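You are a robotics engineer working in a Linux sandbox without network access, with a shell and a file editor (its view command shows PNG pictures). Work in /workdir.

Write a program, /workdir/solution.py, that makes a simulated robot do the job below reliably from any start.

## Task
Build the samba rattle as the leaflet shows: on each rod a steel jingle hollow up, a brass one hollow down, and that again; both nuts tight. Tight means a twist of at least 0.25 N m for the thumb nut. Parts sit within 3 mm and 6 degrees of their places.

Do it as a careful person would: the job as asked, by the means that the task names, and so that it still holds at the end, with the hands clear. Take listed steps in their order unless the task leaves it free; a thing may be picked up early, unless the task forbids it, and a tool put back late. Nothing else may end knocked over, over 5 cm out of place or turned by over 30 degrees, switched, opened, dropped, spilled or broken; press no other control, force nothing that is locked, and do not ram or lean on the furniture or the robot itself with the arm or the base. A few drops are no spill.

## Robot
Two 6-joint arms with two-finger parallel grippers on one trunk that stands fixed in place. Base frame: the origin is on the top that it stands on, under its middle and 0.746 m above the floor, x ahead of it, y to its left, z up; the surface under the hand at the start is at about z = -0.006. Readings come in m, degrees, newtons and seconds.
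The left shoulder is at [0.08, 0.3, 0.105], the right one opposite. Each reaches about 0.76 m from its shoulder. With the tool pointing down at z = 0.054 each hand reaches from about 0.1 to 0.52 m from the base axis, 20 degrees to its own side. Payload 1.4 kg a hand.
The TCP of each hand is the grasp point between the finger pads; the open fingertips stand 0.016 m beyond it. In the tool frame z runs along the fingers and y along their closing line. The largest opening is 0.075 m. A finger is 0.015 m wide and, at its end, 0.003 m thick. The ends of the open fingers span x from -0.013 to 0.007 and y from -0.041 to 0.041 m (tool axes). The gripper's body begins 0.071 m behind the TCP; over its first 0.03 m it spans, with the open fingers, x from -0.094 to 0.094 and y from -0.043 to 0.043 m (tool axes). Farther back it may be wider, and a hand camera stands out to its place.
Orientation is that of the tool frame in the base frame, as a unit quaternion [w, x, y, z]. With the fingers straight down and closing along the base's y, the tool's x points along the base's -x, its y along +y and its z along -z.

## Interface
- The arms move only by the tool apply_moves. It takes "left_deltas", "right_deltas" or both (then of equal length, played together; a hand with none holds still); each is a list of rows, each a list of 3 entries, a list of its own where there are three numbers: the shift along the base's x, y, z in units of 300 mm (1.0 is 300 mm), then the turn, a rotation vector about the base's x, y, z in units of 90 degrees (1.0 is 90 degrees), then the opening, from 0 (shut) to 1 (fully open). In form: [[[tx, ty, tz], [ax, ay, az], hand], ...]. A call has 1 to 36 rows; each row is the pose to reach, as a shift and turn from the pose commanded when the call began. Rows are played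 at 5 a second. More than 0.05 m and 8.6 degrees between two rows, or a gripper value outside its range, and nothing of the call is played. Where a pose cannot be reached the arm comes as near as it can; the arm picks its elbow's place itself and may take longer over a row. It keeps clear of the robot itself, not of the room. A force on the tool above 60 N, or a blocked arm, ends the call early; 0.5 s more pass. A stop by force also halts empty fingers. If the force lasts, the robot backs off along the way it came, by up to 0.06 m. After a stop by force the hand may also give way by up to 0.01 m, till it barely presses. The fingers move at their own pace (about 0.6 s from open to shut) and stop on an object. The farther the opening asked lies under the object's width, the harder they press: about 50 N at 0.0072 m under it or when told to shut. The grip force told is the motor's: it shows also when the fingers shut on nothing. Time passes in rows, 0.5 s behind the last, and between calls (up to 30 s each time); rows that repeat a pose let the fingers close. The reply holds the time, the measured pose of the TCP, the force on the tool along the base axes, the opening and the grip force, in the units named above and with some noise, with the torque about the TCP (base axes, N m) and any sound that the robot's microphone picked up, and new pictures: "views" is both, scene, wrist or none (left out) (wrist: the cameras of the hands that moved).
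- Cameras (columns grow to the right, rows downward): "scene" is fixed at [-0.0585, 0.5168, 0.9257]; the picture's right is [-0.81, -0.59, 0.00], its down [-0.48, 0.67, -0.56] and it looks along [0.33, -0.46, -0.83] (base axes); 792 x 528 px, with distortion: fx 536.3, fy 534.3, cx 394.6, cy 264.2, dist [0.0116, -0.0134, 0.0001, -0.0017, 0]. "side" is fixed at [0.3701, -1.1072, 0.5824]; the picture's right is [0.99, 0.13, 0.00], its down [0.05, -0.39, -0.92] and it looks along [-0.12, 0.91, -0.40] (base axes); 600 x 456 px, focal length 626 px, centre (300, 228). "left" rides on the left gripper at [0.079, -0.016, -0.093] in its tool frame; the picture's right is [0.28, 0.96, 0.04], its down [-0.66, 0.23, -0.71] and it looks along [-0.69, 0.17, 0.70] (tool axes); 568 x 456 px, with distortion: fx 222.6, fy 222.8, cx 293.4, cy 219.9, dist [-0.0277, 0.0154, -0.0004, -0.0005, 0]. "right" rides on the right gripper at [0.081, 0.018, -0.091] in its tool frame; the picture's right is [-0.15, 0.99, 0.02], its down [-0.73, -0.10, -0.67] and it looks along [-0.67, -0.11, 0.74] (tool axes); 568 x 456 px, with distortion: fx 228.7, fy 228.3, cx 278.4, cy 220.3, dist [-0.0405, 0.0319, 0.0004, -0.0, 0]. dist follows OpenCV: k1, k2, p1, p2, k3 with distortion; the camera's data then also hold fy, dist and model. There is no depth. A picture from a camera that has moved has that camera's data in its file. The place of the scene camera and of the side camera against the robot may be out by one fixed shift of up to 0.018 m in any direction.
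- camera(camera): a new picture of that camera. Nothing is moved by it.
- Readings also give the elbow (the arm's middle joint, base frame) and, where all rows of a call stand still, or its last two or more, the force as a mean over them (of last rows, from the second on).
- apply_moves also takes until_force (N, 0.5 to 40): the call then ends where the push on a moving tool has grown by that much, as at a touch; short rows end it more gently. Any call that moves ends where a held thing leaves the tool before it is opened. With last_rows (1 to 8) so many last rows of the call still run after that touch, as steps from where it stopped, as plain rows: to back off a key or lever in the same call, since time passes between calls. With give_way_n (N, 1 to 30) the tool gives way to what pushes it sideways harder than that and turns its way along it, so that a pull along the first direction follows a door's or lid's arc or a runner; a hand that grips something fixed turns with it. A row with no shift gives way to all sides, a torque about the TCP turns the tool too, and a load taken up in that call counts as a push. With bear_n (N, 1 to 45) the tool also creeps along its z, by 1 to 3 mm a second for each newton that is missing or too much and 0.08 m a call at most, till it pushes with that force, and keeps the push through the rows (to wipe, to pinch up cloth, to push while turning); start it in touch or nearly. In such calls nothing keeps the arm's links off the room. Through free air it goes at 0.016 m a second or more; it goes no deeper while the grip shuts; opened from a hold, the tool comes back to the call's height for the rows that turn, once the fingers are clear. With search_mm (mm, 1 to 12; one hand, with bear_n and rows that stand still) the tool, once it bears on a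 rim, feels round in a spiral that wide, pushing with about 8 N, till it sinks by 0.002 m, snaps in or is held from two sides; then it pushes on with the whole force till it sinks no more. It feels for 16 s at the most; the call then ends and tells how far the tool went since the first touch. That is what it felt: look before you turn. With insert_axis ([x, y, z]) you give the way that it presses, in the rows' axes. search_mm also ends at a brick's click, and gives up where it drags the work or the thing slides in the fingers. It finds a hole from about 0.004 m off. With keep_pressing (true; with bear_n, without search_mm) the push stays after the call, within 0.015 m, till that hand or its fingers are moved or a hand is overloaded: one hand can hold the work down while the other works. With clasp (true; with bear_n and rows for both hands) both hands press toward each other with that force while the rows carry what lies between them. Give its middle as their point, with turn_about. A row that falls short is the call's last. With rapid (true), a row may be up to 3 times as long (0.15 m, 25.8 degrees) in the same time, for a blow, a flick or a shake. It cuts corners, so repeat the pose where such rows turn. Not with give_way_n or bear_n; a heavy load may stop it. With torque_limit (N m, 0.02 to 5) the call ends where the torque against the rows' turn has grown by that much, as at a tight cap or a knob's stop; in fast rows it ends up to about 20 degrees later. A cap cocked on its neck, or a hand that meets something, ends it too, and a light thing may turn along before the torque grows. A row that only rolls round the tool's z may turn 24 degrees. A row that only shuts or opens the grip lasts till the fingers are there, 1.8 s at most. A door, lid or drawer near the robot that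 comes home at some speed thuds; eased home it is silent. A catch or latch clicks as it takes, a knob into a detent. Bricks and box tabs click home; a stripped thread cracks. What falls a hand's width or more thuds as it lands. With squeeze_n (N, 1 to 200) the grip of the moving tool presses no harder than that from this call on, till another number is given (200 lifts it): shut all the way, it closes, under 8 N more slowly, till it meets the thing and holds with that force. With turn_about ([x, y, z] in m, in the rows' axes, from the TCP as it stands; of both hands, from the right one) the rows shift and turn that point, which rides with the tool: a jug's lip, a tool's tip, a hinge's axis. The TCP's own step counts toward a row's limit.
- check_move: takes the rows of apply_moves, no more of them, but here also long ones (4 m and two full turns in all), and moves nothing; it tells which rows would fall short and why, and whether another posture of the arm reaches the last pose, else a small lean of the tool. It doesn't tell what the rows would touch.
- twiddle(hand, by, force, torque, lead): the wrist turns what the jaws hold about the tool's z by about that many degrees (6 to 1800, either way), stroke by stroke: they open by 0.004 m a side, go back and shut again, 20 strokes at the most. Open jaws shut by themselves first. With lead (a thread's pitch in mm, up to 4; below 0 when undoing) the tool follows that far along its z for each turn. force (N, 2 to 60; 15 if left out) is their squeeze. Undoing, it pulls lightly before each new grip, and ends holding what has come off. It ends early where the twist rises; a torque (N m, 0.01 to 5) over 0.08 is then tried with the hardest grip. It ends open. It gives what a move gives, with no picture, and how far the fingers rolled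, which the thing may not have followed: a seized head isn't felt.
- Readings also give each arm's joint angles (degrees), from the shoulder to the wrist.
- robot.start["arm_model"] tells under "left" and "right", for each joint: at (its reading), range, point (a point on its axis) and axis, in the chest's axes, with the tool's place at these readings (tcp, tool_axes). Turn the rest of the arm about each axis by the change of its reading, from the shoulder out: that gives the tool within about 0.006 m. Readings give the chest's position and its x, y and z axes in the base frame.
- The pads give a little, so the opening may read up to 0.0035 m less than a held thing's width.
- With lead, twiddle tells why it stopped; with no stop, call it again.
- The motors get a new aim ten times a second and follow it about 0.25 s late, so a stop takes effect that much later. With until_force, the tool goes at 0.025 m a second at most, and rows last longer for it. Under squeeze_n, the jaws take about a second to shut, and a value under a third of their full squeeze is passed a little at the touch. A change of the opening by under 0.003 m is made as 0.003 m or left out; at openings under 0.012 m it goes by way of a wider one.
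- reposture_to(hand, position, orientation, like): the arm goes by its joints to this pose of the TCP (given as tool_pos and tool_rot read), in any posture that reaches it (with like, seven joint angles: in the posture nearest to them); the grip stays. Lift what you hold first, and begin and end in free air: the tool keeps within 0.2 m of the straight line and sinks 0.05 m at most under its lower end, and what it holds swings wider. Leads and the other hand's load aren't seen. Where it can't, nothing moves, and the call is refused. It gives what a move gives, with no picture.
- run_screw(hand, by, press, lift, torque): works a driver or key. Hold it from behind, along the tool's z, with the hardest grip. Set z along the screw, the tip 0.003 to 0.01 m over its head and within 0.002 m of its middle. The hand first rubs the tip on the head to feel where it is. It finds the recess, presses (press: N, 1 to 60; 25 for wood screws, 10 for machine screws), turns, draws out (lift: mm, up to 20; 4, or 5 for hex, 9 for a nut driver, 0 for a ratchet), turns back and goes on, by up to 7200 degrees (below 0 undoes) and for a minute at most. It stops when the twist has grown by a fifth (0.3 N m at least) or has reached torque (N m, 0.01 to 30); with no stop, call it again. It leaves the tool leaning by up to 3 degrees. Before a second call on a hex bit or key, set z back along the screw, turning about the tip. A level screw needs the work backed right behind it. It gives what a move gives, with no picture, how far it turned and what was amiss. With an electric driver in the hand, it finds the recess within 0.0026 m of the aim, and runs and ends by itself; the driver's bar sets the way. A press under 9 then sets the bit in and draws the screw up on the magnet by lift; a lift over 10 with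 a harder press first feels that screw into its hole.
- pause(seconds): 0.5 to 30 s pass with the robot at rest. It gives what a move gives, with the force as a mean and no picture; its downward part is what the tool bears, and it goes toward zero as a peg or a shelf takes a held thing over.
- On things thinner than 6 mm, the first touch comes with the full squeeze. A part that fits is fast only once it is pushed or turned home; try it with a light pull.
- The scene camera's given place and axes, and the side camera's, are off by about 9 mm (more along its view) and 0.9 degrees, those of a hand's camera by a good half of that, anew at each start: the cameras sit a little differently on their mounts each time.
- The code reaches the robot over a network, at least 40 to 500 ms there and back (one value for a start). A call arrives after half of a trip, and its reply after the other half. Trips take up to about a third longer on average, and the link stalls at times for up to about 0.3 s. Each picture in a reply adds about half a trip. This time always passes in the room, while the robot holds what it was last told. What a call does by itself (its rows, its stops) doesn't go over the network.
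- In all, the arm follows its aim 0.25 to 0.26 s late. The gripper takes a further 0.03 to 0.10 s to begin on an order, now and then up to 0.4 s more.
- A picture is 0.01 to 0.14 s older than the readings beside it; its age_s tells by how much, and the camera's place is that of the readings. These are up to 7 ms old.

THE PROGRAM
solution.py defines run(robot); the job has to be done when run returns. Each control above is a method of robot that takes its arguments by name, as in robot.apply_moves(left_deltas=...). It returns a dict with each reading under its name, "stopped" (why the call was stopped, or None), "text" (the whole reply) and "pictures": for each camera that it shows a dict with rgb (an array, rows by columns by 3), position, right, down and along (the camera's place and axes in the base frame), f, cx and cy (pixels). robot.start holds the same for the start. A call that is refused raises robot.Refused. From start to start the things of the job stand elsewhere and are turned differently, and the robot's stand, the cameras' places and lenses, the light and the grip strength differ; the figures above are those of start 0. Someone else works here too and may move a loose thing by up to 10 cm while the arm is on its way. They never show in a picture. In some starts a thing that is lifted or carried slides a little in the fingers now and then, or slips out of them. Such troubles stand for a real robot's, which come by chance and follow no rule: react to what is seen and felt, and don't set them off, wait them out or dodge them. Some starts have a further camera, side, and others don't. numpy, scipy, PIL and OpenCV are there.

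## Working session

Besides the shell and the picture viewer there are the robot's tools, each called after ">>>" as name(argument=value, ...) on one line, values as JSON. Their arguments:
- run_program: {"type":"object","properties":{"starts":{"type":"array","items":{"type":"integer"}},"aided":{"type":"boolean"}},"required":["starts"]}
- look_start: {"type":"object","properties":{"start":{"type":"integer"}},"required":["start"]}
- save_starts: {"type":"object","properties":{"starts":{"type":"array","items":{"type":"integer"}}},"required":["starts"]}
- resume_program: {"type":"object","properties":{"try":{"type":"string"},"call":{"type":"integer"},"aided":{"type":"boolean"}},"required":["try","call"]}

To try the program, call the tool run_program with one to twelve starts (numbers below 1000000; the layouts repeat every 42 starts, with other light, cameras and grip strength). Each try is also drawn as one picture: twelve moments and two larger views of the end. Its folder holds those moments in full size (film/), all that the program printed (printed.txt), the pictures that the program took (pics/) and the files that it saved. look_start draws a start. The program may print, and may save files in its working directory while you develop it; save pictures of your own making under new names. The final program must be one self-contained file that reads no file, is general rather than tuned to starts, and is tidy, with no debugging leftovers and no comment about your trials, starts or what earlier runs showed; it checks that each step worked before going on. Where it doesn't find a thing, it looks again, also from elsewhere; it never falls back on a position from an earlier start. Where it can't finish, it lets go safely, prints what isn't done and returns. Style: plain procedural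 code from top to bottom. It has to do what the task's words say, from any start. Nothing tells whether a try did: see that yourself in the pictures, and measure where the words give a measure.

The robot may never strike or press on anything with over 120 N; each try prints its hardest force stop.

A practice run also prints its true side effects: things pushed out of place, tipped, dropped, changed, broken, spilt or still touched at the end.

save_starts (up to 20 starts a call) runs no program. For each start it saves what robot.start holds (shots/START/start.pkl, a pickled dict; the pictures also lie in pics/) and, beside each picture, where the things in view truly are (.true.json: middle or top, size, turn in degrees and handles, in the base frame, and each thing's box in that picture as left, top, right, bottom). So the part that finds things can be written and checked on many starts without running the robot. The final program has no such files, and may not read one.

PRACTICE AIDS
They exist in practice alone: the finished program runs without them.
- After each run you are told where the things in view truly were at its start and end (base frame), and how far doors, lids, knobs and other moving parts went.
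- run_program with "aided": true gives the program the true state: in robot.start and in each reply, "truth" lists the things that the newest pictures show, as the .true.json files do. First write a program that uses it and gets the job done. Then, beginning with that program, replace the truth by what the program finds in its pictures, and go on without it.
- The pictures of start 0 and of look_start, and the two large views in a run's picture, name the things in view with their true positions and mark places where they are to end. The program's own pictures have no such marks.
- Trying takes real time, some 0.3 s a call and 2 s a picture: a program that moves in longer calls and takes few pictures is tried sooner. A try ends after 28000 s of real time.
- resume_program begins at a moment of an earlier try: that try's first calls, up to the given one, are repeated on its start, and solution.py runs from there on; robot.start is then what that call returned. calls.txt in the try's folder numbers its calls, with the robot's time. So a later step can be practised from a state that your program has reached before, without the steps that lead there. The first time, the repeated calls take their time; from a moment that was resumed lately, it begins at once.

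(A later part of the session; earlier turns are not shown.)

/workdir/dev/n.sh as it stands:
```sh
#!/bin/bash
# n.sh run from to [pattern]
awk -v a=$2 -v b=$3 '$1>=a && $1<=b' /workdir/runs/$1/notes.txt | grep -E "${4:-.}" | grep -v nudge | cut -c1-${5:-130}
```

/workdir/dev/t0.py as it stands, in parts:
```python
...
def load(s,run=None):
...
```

View /tmp/a.png

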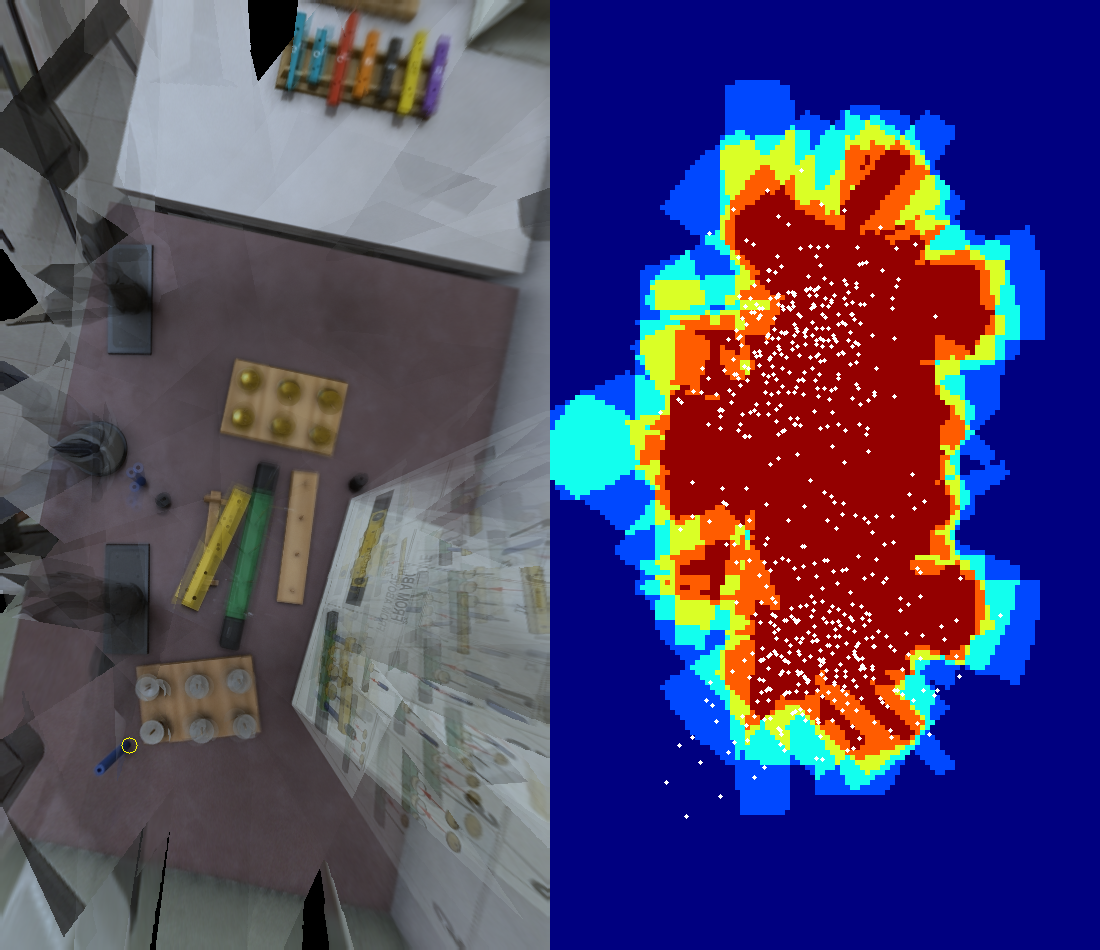

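```bash
cd /workdir && cat src/60_plan.py
```

```text
# ---------------------------------------------------------------- room for the hands

CARRY_HEIGHT = 150 * MM

# The hand as balls: x, y, z and radius. A finger's y is measured outward from its pad.
FINGER_BALLS = MM * np.array([[5, 1.5, 13, 3], [-3, 1.5, 13, 3], [4, 2, 3, 4], [-12, 2, 3, 4], [3, 3, -9, 5],
                              [-20, 3, -9, 5], [1, 6, -22, 7], [-28, 6, -22, 7], [0, 10, -40, 10], [-20, 10, -40, 10],
                              [-42, 10, -42, 10], [0, 16, -60, 11], [-48, 16, -58, 11]])
BODY_BALLS = MM * np.array([[x, y, -78, 14] for x in (-78, -42, -8) for y in (-42, -14, 14, 42)]
                           + [[-44, 0, -120, 36], [15, 0, -115, 12], [45, 0, -115, 12], [88, 0, -103, 26]])
WRIST_BALLS = MM * np.array([[-100, 0, -190, 36]])
GUARD_BALLS = MM * np.array([[-10, 0, -55, 82], [78, -17, -99, 57], [-29, 0, -170, 107]])    # kept off the own arm

# The robot's mast and foot plates as upright columns: x, y, top and radius.
ROBOT_COLUMNS = MM * np.array([[0, 0, 60, 48], [0, 0, 1000, 28]] + [
    [x, side * y, 20, 12] for x in (36, 60, 84) for y in range(212, 389, 22) for side in (1, -1)])


def hand_balls(arm, joints, opening):
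    fingers = [(FINGER_BALLS + [0, opening / 2, 0, 0]) * [1, side, 1, 1] for side in (1, -1)]
    balls, tool = np.vstack(fingers + [BODY_BALLS, arm.load]), true_pose(arm, joints)
    wrist = tool @ inverse(chain(arm, joints)[0]) @ chain(arm, joints * [1, 1, 1, 1, 1, 0])[0]
    centres = np.vstack([carry(tool, balls[:, :3]), carry(wrist, WRIST_BALLS[:, :3])])
    return centres, np.r_[balls[:, 3], WRIST_BALLS[:, 3]]


def columns_of(kind, place):
    """A thing as upright columns."""
    if kind == "frame":
        local = [(x, 0, 18, 19) for x in range(-168, 169, 14)]
        local += [(x, 0, 74, 2) for x in RODS] + [(x, 0, 89, 3) for x in POSTS]
    elif kind == "rail":
        local = [(x, 0, 5, 17) for x in range(-112, 113, 14)]
    elif kind == "sleeve":
        local = [(0, z, 8, 9) for z in (-15, 0, 15)]
    else:
        local = [{"nut": (0, 0, 10, 13), "peg": (0, 0, 0, 6)}.get(kind, (0, 0, 3, 22))]
    x, z, top, radius = MM * np.array(local).T
    return np.c_[carry(place, np.c_[x, 0 * x, z]) + top[:, None] * UP, radius]


def obstacles(shop, arm, without=None):
    """The columns that an arm has to keep off: the parts, the robot's stands and the other arm."""
    things = [("frame", shop.frame)] * (without is None or without.kind != "frame")
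    things += [("peg", place) for place in shop.pegs]
    things += [(part.kind, part.place) for part in shop.loose if part is not without]
    things += [(part.kind, shop.frame @ part.place) for part in shop.built if part is not without]
    centres, radii = hand_balls(arm.other, arm.other.rest, 0)
    links = chain(arm.other, arm.other.rest)[2]
    links = np.vstack([links, np.linspace(links[1], links[2], 5), np.linspace(links[2], links[3], 5)])
    return np.vstack([columns_of(*thing) for thing in things] + [
        ROBOT_COLUMNS, np.c_[centres, radii], np.c_[links + UP * 55 * MM, np.full(len(links), 55 * MM)]])


def lack(room, wanted):
    return max(0, 1 - room / wanted)


def strain(arm, joints):
    """How near the arm is to being stretched out, or the hand to its own arm; over 1 it is hard to steer."""
    tool, _, (base, shoulder, elbow, *_) = chain(arm, joints)
    centres = carry(tool, GUARD_BALLS[:, :3] * [1, arm.mirror, 1])
    room = min((norm(centres - np.linspace(end, shoulder, 20)[:, None]) - GUARD_BALLS[:, 3]).min() - extra
               for end, extra in ((base * [1, 1, 0], 9 * MM), (elbow, 0)))
    return lack(joints[2] - 26 * DEG, 20 * DEG) ** 2 + 1.5 * lack(room, 25 * MM) ** 2 + 5 * lack(room, 5 * MM)


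def keeps_clear(arm, tool, opening):
    """Whether the robot lets a hand come this near itself, and a little nearer. It goes by the present opening."""
    if apart(tool, pose(arm.points[0])) > 0.185 and apart(tool, pose()) > 0.21:
        return True
    if abs(arm.opening - opening) > 6 * MM and not holding(arm):
        set_grip(arm, opening)
    path = np.linspace(arm.aim, joints_for(arm, tool) + 1.2 * DEG * np.eye(6)[2], 9)[1:]
    return "last pose" not in arm.robot.check_move(**{arm.side + "_deltas": rows_for(arm, path)})["text"]


def crowding(shop, columns, arm, joints, opening):
    """How badly the hand at these joint angles crowds things, walls and leaflet; over 1 it may touch."""
    centres, radii = hand_balls(arm, joints, opening)
    beside = norm(centres[:, None, :2] - columns[:, :2]) - columns[:, 3]
    over = centres[:, 2:] - columns[:, 2]
    gaps = np.hypot(beside.clip(0), over.clip(0)) + np.maximum(beside, over).clip(None, 0)
    things = (gaps.min(axis=1) - radii).min()
    ground = (centres[:, 2] - 1.5 * radii).min() + 5 * MM
    boards = np.hypot(read_map(shop.bare, centres[None])[0].clip(0), (centres[:, 2] - 12 * MM).clip(0)) - radii
    walls = (read_map(shop.table, centres[None])[0] - radii + 0.1 * centres[:, 2]).min()
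    return (2 * lack(things, 9 * MM) ** 2 + lack(ground, 2 * MM) + lack(boards[radii > 9 * MM].min(), 12 * MM) ** 2
            + lack(walls, 25 * MM))


def carry_height(tool):
    """A hand that is pitched far over hangs lower than its fingers."""
    return CARRY_HEIGHT + 1.4 * MM * max(0, 135 - lean(tool) / DEG)


def overhead(arm, tool, height):
    """Joint angles at a height over a tool pose, with the hand tipped or moved outward as far as that takes."""
    high = at_height(tool, max(height, tool[2, 3]))
    outward = unit((high[:3, 3] - arm.points[0]) * [1, 1, 0])
    for shift, pitch in product(np.arange(0, 130, 15) * MM, np.arange(0, 45, 4) * DEG):
        goal = nudged(high, np.r_[outward * shift, np.cross(outward, UP) * pitch])
        joints = joints_for(arm, goal, margin=1.5 * DEG)
        if joints is not None and strain(arm, joints) < 0.8 and keeps_clear(arm, goal, arm.grip):
            return joints
    return None


def travel(shop, arm, goal):
    """Go to these joint angles well above the table, by the way that has the most room."""
    columns, start = obstacles(shop, arm), arm.joints
    ways = [[goal], [np.r_[start[0], goal[1:]], goal], [np.r_[goal[0], start[1:]], goal],
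            [np.r_[start[0], FOLDED[1:5], start[5]], np.r_[goal[0], FOLDED[1:5], goal[5]], goal]]
    costs = [0.1 * len(way) + max(crowding(shop, columns, arm, joints, arm.grip) + max(0.8, strain(arm, joints))
                                  + max(0, CARRY_HEIGHT - 10 * MM - true_pose(arm, joints)[2, 3]) / (10 * MM)
                                  for joints in filled_in(arm, way, 40 * MM)) for way in ways]
    way = ways[np.argmin(costs)]
    if min(costs) > 1.6: note("TRAVEL", np.array(costs))  # dev
    follow(arm, way[:-1] + [goal + lead(goal - start)])
    correct_aim(arm)


def rise(arm, straight_up=25 * MM):
    """Lift the hand out from among the things, to the height at which it travels."""
    top = carry_height(tool_now(arm))
    if tool_now(arm)[2, 3] < top - 10 * MM:
        straight(arm, raised(tool_now(arm), straight_up))
        path = [overhead(arm, tool_now(arm), height) for height in (90 * MM, 120 * MM, top)]
        follow(arm, [joints + lead(joints - arm.joints) for joints in path if joints is not None] or [arm.joints])


def park(shop, arm):
    if np.abs(arm.rest - arm.joints).max() > 3 * DEG:
        rise(arm)
        travel(shop, arm, arm.rest)


def come_over(shop, arm, tool, height):
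    """Bring the hand to this height over a tool pose."""
    path = [overhead(arm, tool, max(height, level)) for level in (carry_height(tool), 110 * MM, 0)]
    require(all(joints is not None for joints in path), "the hand cannot get there")
    park(shop, arm.other)
    rise(arm)
    travel(shop, arm, path[0])
    require(alike(tool_now(arm), true_pose(arm, path[0]), 25 * MM, 8 * DEG), "the hand did not get there")
    if height < CARRY_HEIGHT:
        follow(arm, [joints + lead(joints - arm.joints) for joints in path[1:]], 14 * MM)


# ---------------------------------------------------------------- planning

WIDTH = {"steel": 43.5 * MM, "brass": 43.5 * MM, "sleeve": 17.5 * MM, "rail": 32 * MM, "nut": 25 * MM, "frame": 36 * MM}
HELD_AT = {"steel": 7 * MM, "brass": 7 * MM, "sleeve": 6 * MM, "rail": 8 * MM, "nut": 10 * MM, "frame": 20 * MM}
MOUTH = {"steel": -5 * MM, "brass": 3.5 * MM, "sleeve": -22.5 * MM, "rail": -5 * MM, "nut": -10 * MM}  # of its hole
PIN_TOP = {"steel": 72.8 * MM, "brass": 72.8 * MM, "sleeve": 87.5 * MM, "rail": 87.5 * MM, "nut": 89.3 * MM}
DEPTH = {"steel": 26 * MM, "brass": 26 * MM, "sleeve": 36 * MM, "rail": 25.5 * MM, "nut": 10 * MM}  # when let go
PITCHES = np.array(sorted(range(-66, 49, 6), key=abs)) * DEG
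PAD = np.array([point for point in corners(range(-18, 8), [0], np.arange(0, 16, 0.5))
                if point[2] - 1.1 * point[0] < 20.5 * MM])


def hand_pose(point, within, bearing, pitch):
    """The tool with a point of its own at a point of the room, facing the bearing and reaching out by the pitch."""
    return tilted(point, bearing, np.pi - pitch) @ pose(-within)


def pitch_for(upward):
    """The pitch at which this direction of the tool points up."""
    return np.arctan2(-upward[0], -upward[2])


def clearing(kind):
    """How far the open fingers must rise to be clear above a part."""
    return 38 * MM if kind in ("sleeve", "frame") else 25 * MM


def floor_under(kind, place):
    """The height of the table or board beside a part."""
    return underside(kind, place) * (underside(kind, place) < 11 * MM)


def grip_point(kind, place, pitch):
    """Where a part is held between the pads: as deep as usual, or as deep as the surface under it allows."""
    down, room = np.array([np.sin(pitch), 0, np.cos(pitch)]), place[2, 3] - floor_under(kind, place)
    lowest, usual = (PAD @ down).max(), UP * HELD_AT[kind]
    return usual if lowest - usual @ down < room else PAD[np.abs(lowest - PAD @ down - room) < 0.6 * MM].mean(axis=0)


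def stances(arm, kind, place, slant):
    """The costs, bearings and pitches of a hand on a part. The slant is its pitch once the part is upright."""
    ahead, toward, angle = heading(place[:3, 3] - arm.points[0]), heading(place[:3, 2]), lean(place)
    if kind in ("rail", "frame"):
        ways = [(heading(place[:3, 0]) + half, slant) for half in (0, np.pi)]
    elif np.sin(angle) < 0.18:
        ways = [(ahead + turn * DEG, wrapped(slant - np.pi * (angle > 1))) for turn in range(-105, 106, 15)]
    else:
        ways = [(toward + half, wrapped(slant - angle * np.cos(half) + end))
                for half in (0, np.pi) for end in ((0, np.pi) if kind == "sleeve" else [0])]
    easy = (42 if place[2, 3] - floor_under(kind, place) > 3 * MM else 18) * DEG
    return sorted((0.25 * wrapped(bearing - ahead) ** 2 + (pitch / easy) ** 2, bearing, pitch)
                  for bearing, pitch in ways if -68 * DEG < pitch < 50 * DEG)


def stance_cost(shop, columns, arm, tool, opening, lift):
    """What speaks against a tool pose, and against rising straight up from it."""
    cost = sum(other is arm and alike(tool, failed, 40 * MM, 25 * DEG) for other, failed in shop.failed)
    for height in (lift, 0):
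        joints = joints_for(arm, raised(tool, height), margin=3 * DEG)
        if joints is None:
            return np.inf
        cost += crowding(shop, columns, arm, joints, opening) + strain(arm, joints)
    return cost


def blindness(shop, columns, arm, tool):
    """What speaks against the view from a tool pose: things before the fingertips, or the frame behind them."""
    sight = np.linspace(tool[:3, 3], (raised(tool, 50 * MM) @ arm.mount)[:3, 3], 12)[1:, None] - columns[:, :3]
    hidden = np.any((norm(sight[..., :2]) < columns[:, 3]) & (sight[..., 2] < 10 * MM) & (columns[:, 3] > 7 * MM))
    over_an_end = 30 * MM < apart(shop.frame, tool) < 120 * MM and tool[2, 3] > 40 * MM
    facing_it = np.cos(heading(shop.frame[:3, 3] - tool[:3, 3]) - bearing_of(tool))
    return 1.5 * hidden + over_an_end * max(0, facing_it) ** 4


def best_stance(shop, job, place, lift, limit, within=None):
    """The cost and the tool pose of the best way under a limit to hold a job's part at a place."""
    arm, opening = job.arm, WIDTH[job.kind] + 13 * MM
    best, columns = (limit, None), obstacles(shop, arm, without=job.part)
    for cost, bearing, pitch in stances(arm, job.kind, place, job.slant):
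        if cost < best[0] and norm(place[:3, 3] - arm.points[0]) < 0.72:
            tool = hand_pose(place[:3, 3], grip_point(job.kind, place, pitch) if within is None else within,
                             bearing, pitch)
            cost += stance_cost(shop, columns, arm, tool, opening, lift) + blindness(shop, columns, arm, tool)
            if cost < best[0] and all(keeps_clear(arm, raised(tool, height), opening) for height in (lift, 0)):
                best = cost, tool
    return best


def plan_move(shop, part, target, lift, slants=PITCHES, off_middle=0):
    """The arm and the two tool poses with which to take a part and to leave it at the target, if one is given."""
    gripped = part.place @ pose([off_middle, 0, 0])
    best = SimpleNamespace(cost=40, arm=None)
    for slant, arm in product(slants, shop.arms):
        job = SimpleNamespace(arm=arm, kind=part.kind, part=part, slant=slant, target=target, lift=lift)
        spare = best.cost - (0 if target is None else min(stances(arm, job.kind, target, slant) + [(np.inf,)])[0])
        job.cost, job.take = best_stance(shop, job, gripped, clearing(part.kind), spare)
        if job.take is not None:
            job.within = carry(inverse(job.take), part.place[:3, 3])
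            job.dbg = round(slant / DEG), round(pitch_for(job.take[2]) / DEG), round(float(job.cost), 2)  # dev
            if target is not None:
                leaving, job.leave = best_stance(shop, job, target, lift, best.cost - job.cost + 0.01, job.within)
                job.cost += leaving
            best = min(best, job, key=lambda plan: plan.cost)
    return best


def on_pin(shop, kind, x):
    """The pose in which a part is let go on the pin at x."""
    return shop.frame @ pose([x * MM, 0, PIN_TOP[kind] - DEPTH[kind] - MOUTH[kind]])


def plan_fitting(shop, part, x):
    """The move that puts a part on the pin at x."""
    slants = PITCHES[(PITCHES > -25 * DEG) | (part.kind != "rail")]
    job = plan_move(shop, part, on_pin(shop, part.kind, x), DEPTH[part.kind] + 12 * MM, slants)
    job.x = x
    return job


def in_turn(shop, kind):
    """The loose parts of a kind, the farthest from the frame first."""
    return sorted((part for part in shop.loose if part.kind == kind), key=lambda part: -apart(part.place, shop.frame))


def next_job(shop, kind, pins):
    """Share the loose parts of a kind out among the pins, and give the easiest of these moves, if any."""
    jobs = [[plan_fitting(shop, part, x) for x in pins] for part in in_turn(shop, kind)[:len(pins)]]
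    costs = np.array([[job.cost for job in row] for row in jobs]).reshape(-1, len(pins))
    shared = [jobs[row][column] for row, column in zip(*linear_sum_assignment(costs))]
    return min((job for job in shared if job.arm), key=lambda job: job.cost, default=None)


def awkwardness(shop, kind, place, shifts=0):
    """How hard it is for both arms to reach a part, or for each to reach its end of the frame; 1 is the limit."""
    leftward = place[:3, 0] * np.sign(place[1, 0]) * 0.13 * (kind == "frame")
    reaches = [norm((place[:3, 3] + shifts + arm.mirror * leftward - arm.points[0])[..., :2]) for arm in shop.arms]
    return np.abs(np.array(reaches) - 0.36).max(axis=0) / 0.2


def free_places(shop, part):
    """Poses in which a part can be laid on the bare table, the roomiest and handiest first."""
    turns = [(turn, 0) for turn in (range(45, 136, 15) if part.kind in ("frame", "rail") else [0])]
    turns += [(90, 90), (-90, 90)] * bool(part.kind not in JINGLES and np.sin(lean(part.place)) > 0.7)
    grid, rated = MAP[::5, ::5].reshape(-1, 3), []
    for turn, tilt in turns:
        way = tilted(np.zeros(3), turn * DEG, tilt * DEG)
        way = raised(way, -underside(part.kind, way))
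        columns = columns_of(part.kind, way)
        room, walls = [(read_map(cells, grid[:, None] + columns[:, :3]) - columns[:, 3]).min(axis=1)
                       for cells in (shop.bare, shop.table)]
        worth = (np.minimum(room, 35 * MM) + 0.3 * np.minimum(walls, 0.13) - 0.1 * (tilt > 0) + (room > 4 * MM)
                 - 0.06 * awkwardness(shop, part.kind, way, grid) ** 2)
        for _ in range(5):
            best = worth.argmax()
            rated.append((worth[best], pose(grid[best]) @ way))
            worth[norm(grid - grid[best]) < 80 * MM] = 0
    return [place for worth, place in sorted(rated, key=lambda rating: -rating[0]) if worth > 0.5]
```

```bash
cd /workdir && grep -n -E "PLAN rail|LAY|TROUBLE|!!" runs/027_start152/notes.txt | cut -c1-150 | head -40; for s in 144 145 148 149 150; do echo == $s;  grep -E "LAY|TROUBLE" runs/027_start$s/notes.txt | cut -c1-150; done
```

```text
473:822 LAY rail left (0, 0, 0.18) [100.    0.    4.8]
479:1059 !! apply_moves None ['row 19 (row 19: the arm would meet the other arm; short by 0.004 m and 1.0 degrees)']
480:1060 !! apply_moves None ['row 1 (row 1: the arm would meet the other arm; short by 0.011 m and 1.0 degrees)']
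493:1149 PLAN rail 0 left (0, 0, 0.0)
497:1160 TROUBLE the fingers met something
501:1222 TROUBLE it is not on the frame
507:1242 PLAN rail 0 left (0, 0, 1.0)
509:1251 TROUBLE the fingers met something
513:1313 TROUBLE it is not on the frame
519:1339 PLAN rail 0 left (0, 0, 2.0)
521:1348 TROUBLE the fingers met something
525:1410 TROUBLE it is not on the frame
531:1436 PLAN rail 0 left (0, 0, 3.0)
533:1445 TROUBLE the fingers met something
537:1507 TROUBLE it is not on the frame
543:1533 PLAN rail 0 left (0, 0, 4.0)
547:1544 TROUBLE the fingers met something
551:1606 TROUBLE it is not on the frame
557:1632 PLAN rail 0 left (0, 0, 5.0)
559:1641 TROUBLE the fingers met something
563:1703 TROUBLE it is not on the frame
569:1729 PLAN rail 0 left (0, 0, 6.0)
731:1993 !! apply_moves stopped in row 12 (left hand): the torque grew by the amount asked; the commanded pose is now the measured one []
743:2009 !! apply_moves stopped in row 3 (left hand): the torque grew by the amount asked; the commanded pose is now the measured one []
953:2334 !! apply_moves stopped in row 4 (right hand): the torque grew by the amount asked; the commanded pose is now the measured one []
== 144
816 TROUBLE it is not where it was
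878 TROUBLE it is not on the frame
== 145
838 TROUBLE the frame is not where it was
== 148
1193 TROUBLE the fingers did not close on it
== 149
482 TROUBLE the fingers closed on nothing
541 TROUBLE it is not on the frame
== 150
1816 TROUBLE it is not on its post
2057 TROUBLE the frame is not where it was
```

```bash
cd /workdir && dev/n.sh 027_start152 800 1165 ; cat dev/calls.py; python dev/calls.py 027_start152 1149 1161; python dev/calls.py 027_start152 1729 1745
```

```text
822 LAY rail left (0, 0, 0.18) [100.    0.    4.8]
829 part [ 0.06  1.34  0.28  0.07 -0.   -0.19] 0.83
834 part [ 0.7   0.38 -0.35  0.14 -0.    0.1 ] 0.75
837 gripped 42.8 50.8 [83.53  0.    7.03]
1057 TRAVEL [3.49 6.9  3.93 3.69]
1059 !! apply_moves None ['row 19 (row 19: the arm would meet the other arm; short by 0.004 m and 1.0 degrees)']
1060 !! apply_moves None ['row 1 (row 1: the arm would meet the other arm; short by 0.011 m and 1.0 degrees)']
1071 back [ 0.45 -2.83  7.46]
1107 TRAVEL [4.99 7.13 4.68 5.68]
1135 frame [-0.39 -0.95 -0.14  0.06  0.16 -0.08] 0.65
1135 find rail [148.78  92.23   9.73] 2 0.63
1135 find nut [405.51 379.3    9.71] 0 0.79
1135 find nut [338.5  563.84  11.51] 0 0.73
1135 checkpoint
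1149 PLAN rail 0 left (0, 0, 0.0)
1156 part [ 0.74 -0.9  -0.72 -0.29 -0.06 -0.01] 0.87
1160 TROUBLE the fingers met something
import pickle,sys
L=pickle.load(open(f'/workdir/runs/{sys.argv[1]}/log.pkl','rb'))
a,b=int(sys.argv[2]),int(sys.argv[3])
for i in range(a,min(b+1,len(L))):
    n,kw,r=L[i]
    if n!='apply_moves': continue
    s=[k for k in kw if 'deltas' in k][0][:-7]
    s2=sys.argv[4] if len(sys.argv)>4 else s
    print(i,s[0],len(kw[s+'_deltas']),r[s2+'_joint angles'],r[s2+'_tool_pos'],r[s2+'_ft_force'],r[s2+'_opening'],'STOP' if r['stopped'] else '')
1150 l 4 [-20.1, -16.6, 0.0, 105.4, 85.0, 90.6, -0.2] [0.2192, 0.3604, 0.1797] [0.5, -0.2, -0.6] 0.0618 
1154 l 14 [68.2, -0.1, 0.0, 99.2, 78.2, 88.9, -10.8] [0.1534, 0.0801, 0.1472] [-0.7, 1.8, -1.5] 0.0618 
1155 l 8 [69.9, 1.4, 0.0, 116.6, 59.4, 89.4, -8.9] [0.1471, 0.0777, 0.0647] [0.3, 0.5, 0.3] 0.0618 
1157 l 6 [69.7, 3.7, 0.0, 120.7, 53.4, 89.4, -9.1] [0.1476, 0.0779, 0.0375] [-1.5, 0.1, -0.1] 0.0448 
1158 l 3 [69.7, 3.6, 0.0, 120.7, 53.5, 89.3, -9.4] [0.1474, 0.0782, 0.0379] [0.5, -0.8, 0.7] 0.0448 
1159 l 2 [69.8, 3.2, 0.0, 120.7, 53.4, 89.4, -9.6] [0.1482, 0.0775, 0.0399] [-0.4, -1.0, -0.2] 0.0448 
1160 l 9 [69.8, 3.8, 0.0, 123.2, 50.4, 89.7, -9.4] [0.1478, 0.08, 0.0268] [1.6, -1.6, 15.1] 0.0448 
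1161 l 4 [69.7, 3.8, 0.0, 123.1, 50.4, 89.7, -9.4] [0.1482, 0.0799, 0.0271] [1.0, -1.1, 8.7] 0.0448 
1730 l 4 [-19.8, -17.1, 0.0, 105.0, 85.0, 89.9, 0.1] [0.2214, 0.3575, 0.1822] [-0.3, -0.8, -0.8] 0.0618 
1734 l 14 [67.7, -0.3, 0.0, 99.1, 78.6, 88.2, -10.8] [0.1529, 0.0812, 0.1488] [-0.2, 1.6, -0.6] 0.0618 
1735 l 8 [69.9, 0.9, 0.0, 117.2, 58.7, 89.5, -9.6] [0.1476, 0.0778, 0.0644] [0.4, 0.6, 0.6] 0.0618 
1737 l 6 [69.8, 3.1, 0.0, 121.0, 53.0, 90.0, -9.1] [0.1492, 0.0772, 0.039] [0.1, -0.5, 0.1] 0.0448 
1738 l 8 [69.9, 5.8, 0.0, 124.3, 47.3, 89.6, -8.5] [0.1472, 0.0767, 0.0135] [0.9, -0.9, 2.5] 0.0448 
1740 l 4 [69.8, 5.8, 0.0, 124.3, 47.4, 89.6, -8.5] [0.1477, 0.077, 0.0136] [-1.1, 1.2, 0.8] 0.0313 
1741 l 6 [69.5, 3.8, 0.0, 121.0, 52.7, 89.6, -8.8] [0.1494, 0.0769, 0.0359] [-0.4, 1.2, -2.0] 0.0313 
1745 l 5 [68.6, -0.2, 0.0, 99.0, 78.7, 89.6, -9.6] [0.1523, 0.0811, 0.149] [-0.1, 0.8, -1.2] 0.0313 
```

```bash
cd /workdir && cat src/30_move.py; sed -n 1,200p src/20_arm.py
```

```text
# ---------------------------------------------------------------- moving

def rows_for(arm, path):
    start = chain(arm, arm.aim)[0]
    steps = [step_between(start, chain(arm, joints)[0]) for joints in path]
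    return [[(step[:3] / 0.3).tolist(), (step[3:] / (np.pi / 2)).tolist(), float(arm.grip / FULL_OPENING)]
            for step in steps]


def filled_in(arm, waypoints, stride):
    """A joint path from the present aim through the waypoints, in steps that fit a row."""
    path = [arm.aim]
    for goal in waypoints:
        start = path[-1]
        speeds = np.array([jacobian(arm, joints) @ (goal - start) for joints in np.linspace(start, goal, 3)])
        count = int(max(norm(speeds[:, :3]).max() / stride, norm(speeds[:, 3:]).max() / (8 * DEG))) + 1
        path.extend(np.linspace(start, goal, count + 1)[1:])
    return path[1:]


def follow(arm, waypoints, stride=35 * MM, press=None, **options):
    """Send the arm's aim through these joint angles. False if it was stopped or fell short.

    In touch with something, the tool presses down with so many newtons. In free air, where the
    joints come to rest tells what else drags on them, and the next aims allow for that.
    """
    aims = [joints + arm.drag - (press or 0) * jacobian(arm, joints)[2] / STIFFNESS for joints in waypoints]
    low, high = arm.limits[:, 0] + 0.4 * DEG, arm.limits[:, 1] - 0.4 * DEG
    if np.abs(arm.aim - arm.aim.clip(low, high)).max() > 0.1 * DEG:
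        aims.insert(0, arm.aim.clip(low + 2 * DEG, high - 2 * DEG))
    path = filled_in(arm, np.clip(aims, low, high), stride)
    path = np.clip(path + path[-1:], low, high)
    for part in np.array_split(path, (len(path) + 19) // 20):
        reply = arm.robot.apply_moves(**{arm.side + "_deltas": rows_for(arm, part)}, **options)
        take_readings(arm, reply)
        take_readings(arm.other, reply)
        if reply["stopped"] or "out of reach" in reply["text"]:
            arm.aim, arm.other.aim = arm.joints, arm.other.joints
            return False
        arm.aim = part[-1]
    if press is None:
        lag = arm.aim - arm.joints
        arm.drag = np.clip(0.9 * arm.drag, lag - FRICTION, lag + FRICTION).clip(-MOST_DRAG, MOST_DRAG)
    return True


def correct_aim(arm):
    """If a bent arm lags far behind with nothing pulling on it, the robot has changed its aim."""
    if arm.joints[2] > 60 * DEG and norm(arm.reply[arm.side + "_torque"]) < 0.12:
        arm.aim = arm.joints + arm.drag + np.clip(arm.aim - arm.joints - arm.drag, -FRICTION, FRICTION)


def lead(change):
    """How far the aim must run ahead for the joints to make this change against their friction."""
    return FRICTION * np.clip(change / (0.15 * DEG), -1, 1)


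def straight(arm, goal, stride=12 * MM, **options):
    """Move the tool along a straight line, as far as that is within reach."""
    start, path = tool_now(arm), [arm.joints]
    step = step_between(start, goal)
    count = int(max(norm(step[:3]) / (15 * MM), norm(step[3:]) / (7 * DEG))) + 1
    for share in np.linspace(0, 1, count + 1)[1:]:
        joints = joints_for(arm, nudged(start, step * share), path[-1], margin=0)
        if joints is None:
            break
        path.append(joints)
    leads = [lead((b - a) * count) for a, b in zip(path, path[1:])] or [0]
    aims = [joints + ahead for joints, ahead in zip(path, leads[:1] + leads)]
    return follow(arm, aims, stride, **options) and len(path) > count


def nudge(arm, change, **options):
    """Change some joints a little, while friction keeps the others still."""
    return follow(arm, [arm.joints + change + FRICTION * np.sign(change)], 4 * MM, **options)


def sink(arm, point, distance):
    """Lower a point of the tool by the shoulder alone, which keeps it best on its line."""
    return nudge(arm, -distance / jacobian(arm, arm.joints, point)[2, 1] * np.eye(6)[1], press=0)


def bring(arm, point, target, tolerance):
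    """Bring a point of the tool over a target, and about to its height."""
    axes = tool_now(arm)[:3, :3]
    for _ in range(8):
        miss = target - carry(tool_now(arm), point)
        if norm(miss[:2]) < tolerance and abs(miss[2]) < 1.5 * MM:
            return True
        if norm(miss[:2]) > 2.5 * MM or abs(miss[2]) > 10 * MM:
            straight(arm, pose(target - axes @ point, axes))
        else:
            used = [0, 1, 0, 1, 1, 0] if np.sin(arm.joints[4]) > 0.64 else [1, 1, 1, 0, 0, 0]
            levers = jacobian(arm, arm.joints, point)[:3] * used
            change = np.linalg.pinv(levers) @ miss
            needed = np.abs(change) * norm(levers.T) > np.where(np.eye(6)[1], MM, 0.6 * tolerance)
            before = arm.joints  # dev
            nudge(arm, change * needed)
            note("nudge", change * needed / DEG, (arm.joints - before) / DEG, arm.drag / DEG)  # dev
    return False


def set_grip(arm, opening, press=0):
    arm.grip = float(np.clip(opening, 0, FULL_OPENING))
    follow(arm, [arm.joints] * 3, press=press)


def holding(arm):
    return arm.opening > arm.grip + 2 * MM


def require(condition, trouble):
    if not condition:
        raise RuntimeError(trouble)
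# ---------------------------------------------------------------- the arm's model

JOINTS = [0, 1, 3, 4, 5, 6]
FULL_OPENING = 75 * MM
FOLDED = np.array([-20, -16, 104, 85, 90, 0]) * DEG            # out of the other arm's way
HAND_CENTRE = np.array([-40, 0, -116]) * MM                    # of mass, in the tool frame
SAG = np.array([0, 1.2, 0, 1.6, 2.0, 0]) * DEG                 # per metre of the hand's lever
SLACK = np.array([0, 0.05, 0, 0.18, 0.14, 0.14]) * DEG         # gear play that gravity takes up
BACKLASH = np.array([0.16, 0.03, 0, 0.02, 0.06, 0.05]) * DEG   # gear play that motion takes up
FRICTION = np.array([0.25, 0.58, 0.58, 0.43, 0.47, 0.38]) * DEG  # a joint trails its aim by this
MOST_DRAG = np.array([0.9, 0.9, 0.9, 1.8, 1.8, 1.8]) * DEG     # and by this much more at worst
STIFFNESS = np.array([80, 80, 80, 12, 10, 8])                  # N m per radian

# An arm's errors: six joint offsets, then shift and turn of its base, then of its tool.
ERROR_MEAN = np.r_[0, 0.5 * DEG, 0.5 * DEG, np.zeros(7), -1 * DEG, 0, -0.7 * MM, 0, -1.2 * MM, 0, -0.24 * DEG, 0]
ERROR_SPREAD = np.r_[np.array([0.6, 0.6, 0.6, 4, 3, 3]) * DEG, np.full(3, 40 * MM),
                     np.array([0.3, 0.6, 0.01]) * DEG, np.full(3, 0.4 * MM), np.full(3, 0.2 * DEG)]


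def read_pose(reply, side):
    w, x, y, z = reply[side + "_tool_rot"]
    return pose(reply[side + "_tool_pos"], Rotation.from_quat([x, y, z, w]).as_matrix())


def make_arm(robot, side):
    model = robot.start["arm_model"][side]
    chest = pose(robot.start["chest position"], np.array(robot.start["chest axes"]).T)
    tool_axes = Rotation.from_matrix(np.array(model["tool_axes"]).T).as_matrix()
    arm = SimpleNamespace(
        robot=robot, side=side, mirror=1 if side == "left" else -1,
        zero=np.radians(model["at"])[JOINTS], limits=np.radians(model["range"])[JOINTS],
        points=carry(chest, model["point"])[JOINTS],
        axes=unit(np.array(model["axis"])[JOINTS] @ chest[:3, :3].T),
        tool=chest @ pose(model["tcp"], tool_axes),
        errors=ERROR_MEAN.copy(), play=np.zeros(6), drag=np.zeros(6), grip=FULL_OPENING,
        balance=np.float32(1), load=np.zeros((0, 4)), rest=FOLDED)
    arm.joints = arm.zero
    take_readings(arm, robot.start)
    arm.aim = arm.joints
    picture = robot.start["pictures"][side]
    camera_axes = Rotation.from_matrix(np.array([picture["right"], picture["down"], picture["along"]]).T)
    arm.mount = inverse(read_pose(robot.start, side)) @ pose(picture["position"], camera_axes.as_matrix())
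    return arm


def chain(arm, joints):
    """The tool's pose and the joints' axes and places for a flawless arm."""
    link, axes, points = np.eye(4), [], []
    for axis, point, angle in zip(arm.axes, arm.points, joints - arm.zero):
        axes.append(link[:3, :3] @ axis)
        points.append(carry(link, point))
        link = link @ turn_about(point, axis * angle)
    return link @ arm.tool, np.array(axes), np.array(points)


def jacobian(arm, joints, point=(0, 0, 0)):
    """How a point of the tool shifts and how the tool turns with each joint."""
    tool, axes, points = chain(arm, joints)
    return np.vstack([np.cross(axes, carry(tool, point) - points).T, axes.T])


def true_pose(arm, joints, errors=None):
    """Where the tool really is at these joint readings."""
    errors = arm.errors if errors is None else errors
    tool, axes, points = chain(arm, joints)
    reach = carry(tool, HAND_CENTRE) - points
    lever = reach[:, 0] * axes[:, 1] - reach[:, 1] * axes[:, 0]
    bent = joints + errors[:6] + SAG * lever + SLACK * np.tanh(lever / 0.01)
    return nudged(np.eye(4), errors[6:12]) @ chain(arm, bent)[0] @ nudged(np.eye(4), errors[12:])


def tool_now(arm):
    return true_pose(arm, arm.joints + arm.play)


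def joints_for(arm, goal, seed=None, margin=0.7 * DEG):
    """The joint readings that put the tool at the goal, or None if it is out of reach."""
    if seed is None:
        bearing = heading(carry(goal, HAND_CENTRE) - arm.points[0])
        roll = heading(rot(-UP * bearing) @ np.cross(goal[:3, 1], UP))
        seed = np.array([-arm.mirror * bearing, 0.3, 1.5, 1.1, np.pi / 2, arm.mirror * roll])
    joints = seed
    for _ in range(20):
        miss = step_between(true_pose(arm, joints), goal)
        if norm(miss) < 2e-5:
            inside = (joints > arm.limits[:, 0] + margin) & (joints < arm.limits[:, 1] - margin)
            return joints if inside.all() else None
        change = np.linalg.lstsq(jacobian(arm, joints), miss, rcond=1e-3)[0]
        joints = joints + change * min(1, 0.5 / np.abs(change).max())
    return None


def take_readings(arm, reply):
    """Merge the joint angles and the tool pose of a reply, which are rounded differently."""
    joints = np.radians(reply[arm.side + "_joint angles"])[JOINTS]
    weight = np.repeat([1 / (0.1 * MM), 1 / (0.06 * DEG)], 3)
    slope = jacobian(arm, joints) * weight[:, None]
    miss = step_between(chain(arm, joints)[0], read_pose(reply, arm.side)) * weight
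    joints = joints + np.linalg.solve(slope.T @ slope + np.eye(6) / (0.04 * DEG) ** 2, slope.T @ miss)
    arm.play = np.clip(arm.play - (joints - arm.joints), -BACKLASH, BACKLASH)
    arm.joints = joints
    arm.opening = reply[arm.side + "_opening"]
    arm.reply = reply
```

```bash
cd /workdir && python dev/sk.py 027_start152 3 0.8 829 834 1156 1247 1736 1739; python dev/calls.py 027_start152 836 842;  python dev/calls.py 027_start152 1050 1075; dev/n.sh 027_start152 1729 1760; python - <<'EOF'
import pickle
L=pickle.load(open('/workdir/runs/027_start152/log.pkl','rb'))
from collections import Counter
print(Counter(l[0] for l in L[837:1057]))
EOF
```

```text
836 l 3 [-64.2, -20.4, 0.0, 144.8, 53.1, 92.1, 32.1] [0.1355, 0.4157, 0.0209] [-0.7, 1.6, 0.4] 0.0449 
837 l 4 [-63.7, -20.7, 0.0, 144.9, 53.1, 92.1, 32.5] [0.1367, 0.4154, 0.0215] [-0.8, 1.4, -1.3] 0.0428 
838 l 6 [-63.1, -23.4, 0.0, 140.8, 59.0, 92.3, 33.5] [0.1383, 0.4155, 0.0446] [-0.4, 1.2, -0.7] 0.0428 
842 l 5 [-62.3, -24.8, 0.0, 118.3, 82.4, 92.4, 34.5] [0.1402, 0.4142, 0.1466] [-1.1, -0.2, -2.3] 0.0428 
1058 l 20 [12.9, 9.7, 0.0, 77.8, 76.1, 91.1, 12.8] [0.3834, 0.2193, 0.1928] [-3.2, 0.3, -3.8] 0.0428 
1059 l 20 [84.2, 42.9, 0.0, 38.5, 70.5, 89.8, -8.2] [0.1171, -0.2044, 0.1614] [-1.0, 7.0, -3.7] 0.0428 
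1060 l 9 [84.3, 43.1, 0.0, 38.4, 70.2, 89.8, -8.6] [0.1166, -0.2065, 0.1613] [0.1, 2.3, -0.6] 0.0428 
1061 l 12 [84.5, 38.0, 0.0, 57.1, 56.4, 89.2, -9.3] [0.1132, -0.2055, 0.1192] [1.0, -6.8, 3.4] 0.0428 
1062 l 12 [85.4, 39.0, 0.0, 73.4, 62.5, 89.6, -9.1] [0.099, -0.1116, 0.0288] [0.5, -0.4, 1.9] 0.043 
1063 l 4 [85.6, 36.3, 0.0, 78.3, 61.4, 89.6, -8.4] [0.0959, -0.096, 0.0278] [0.9, -3.9, 1.6] 0.0428 
1064 l 3 [85.6, 36.3, 0.0, 78.1, 61.5, 89.6, -8.8] [0.0957, -0.0966, 0.0286] [0.9, 3.1, -1.9] 0.0428 
1065 l 3 [85.8, 36.2, 0.0, 78.1, 61.4, 89.5, -8.5] [0.0939, -0.0974, 0.0293] [1.2, -2.2, 0.4] 0.0428 
1066 l 2 [85.9, 35.9, 0.0, 78.2, 61.1, 89.0, -8.5] [0.0923, -0.0986, 0.0304] [-0.2, -2.2, -0.5] 0.0428 
1067 l 2 [85.9, 35.9, 0.0, 78.2, 61.1, 89.3, -8.6] [0.0935, -0.0986, 0.0307] [0.6, -3.6, -0.9] 0.0428 
1068 l 2 [85.9, 35.8, 0.0, 78.2, 61.1, 89.4, -8.6] [0.0938, -0.0986, 0.031] [0.2, -2.4, -0.7] 0.0428 
1069 l 2 [85.8, 35.8, 0.0, 78.2, 61.1, 89.4, -8.6] [0.0939, -0.0984, 0.031] [0.4, -0.7, -1.2] 0.0428 
1070 l 2 [85.9, 35.8, 0.0, 78.2, 60.7, 89.8, -8.6] [0.095, -0.1001, 0.0311] [0.6, -1.2, 0.5] 0.0428 
1071 l 11 [86.0, 36.1, 0.0, 78.9, 59.4, 89.8, -8.5] [0.0942, -0.1017, 0.026] [0.4, -1.4, 8.2] 0.0428 
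1072 l 4 [85.9, 35.9, 0.0, 79.1, 59.2, 89.7, -8.6] [0.095, -0.1017, 0.0259] [0.3, 0.6, 0.2] 0.0558 
1073 l 6 [85.7, 34.8, 0.0, 71.3, 68.5, 90.0, -8.8] [0.097, -0.1002, 0.0683] [0.7, 1.0, -0.9] 0.0558 
1729 PLAN rail 0 left (0, 0, 6.0)
1736 part [ 0.58 -1.01  0.18 -0.21 -0.03  0.06] 0.87
1739 part [ 0.78 -0.67 -0.59 -0.25 -0.05 -0.01] 0.85
1740 gripped 31.3 50.1 [0.63 0.   7.51]
1752 held [ 0.01  0.1   0.09 -0.08 -2.17  0.25] 2.7 0.82
1752 frame [ 1.38  0.18  0.21  0.24 -0.04 -0.2 ] 0.57
1755 held [ 0.01  0.1   0.09 -0.08 -2.17  0.25] 0.3 0.79
1755 miss [ 1.14 -1.06 -7.18] 0.2
1759 held [ 0.01  0.1   0.09 -0.08 -2.17  0.25] 1.9 0.77
1759 miss [0.03 0.16 0.41] -0.33
Counter({'check_move': 217, 'apply_moves': 3})
```

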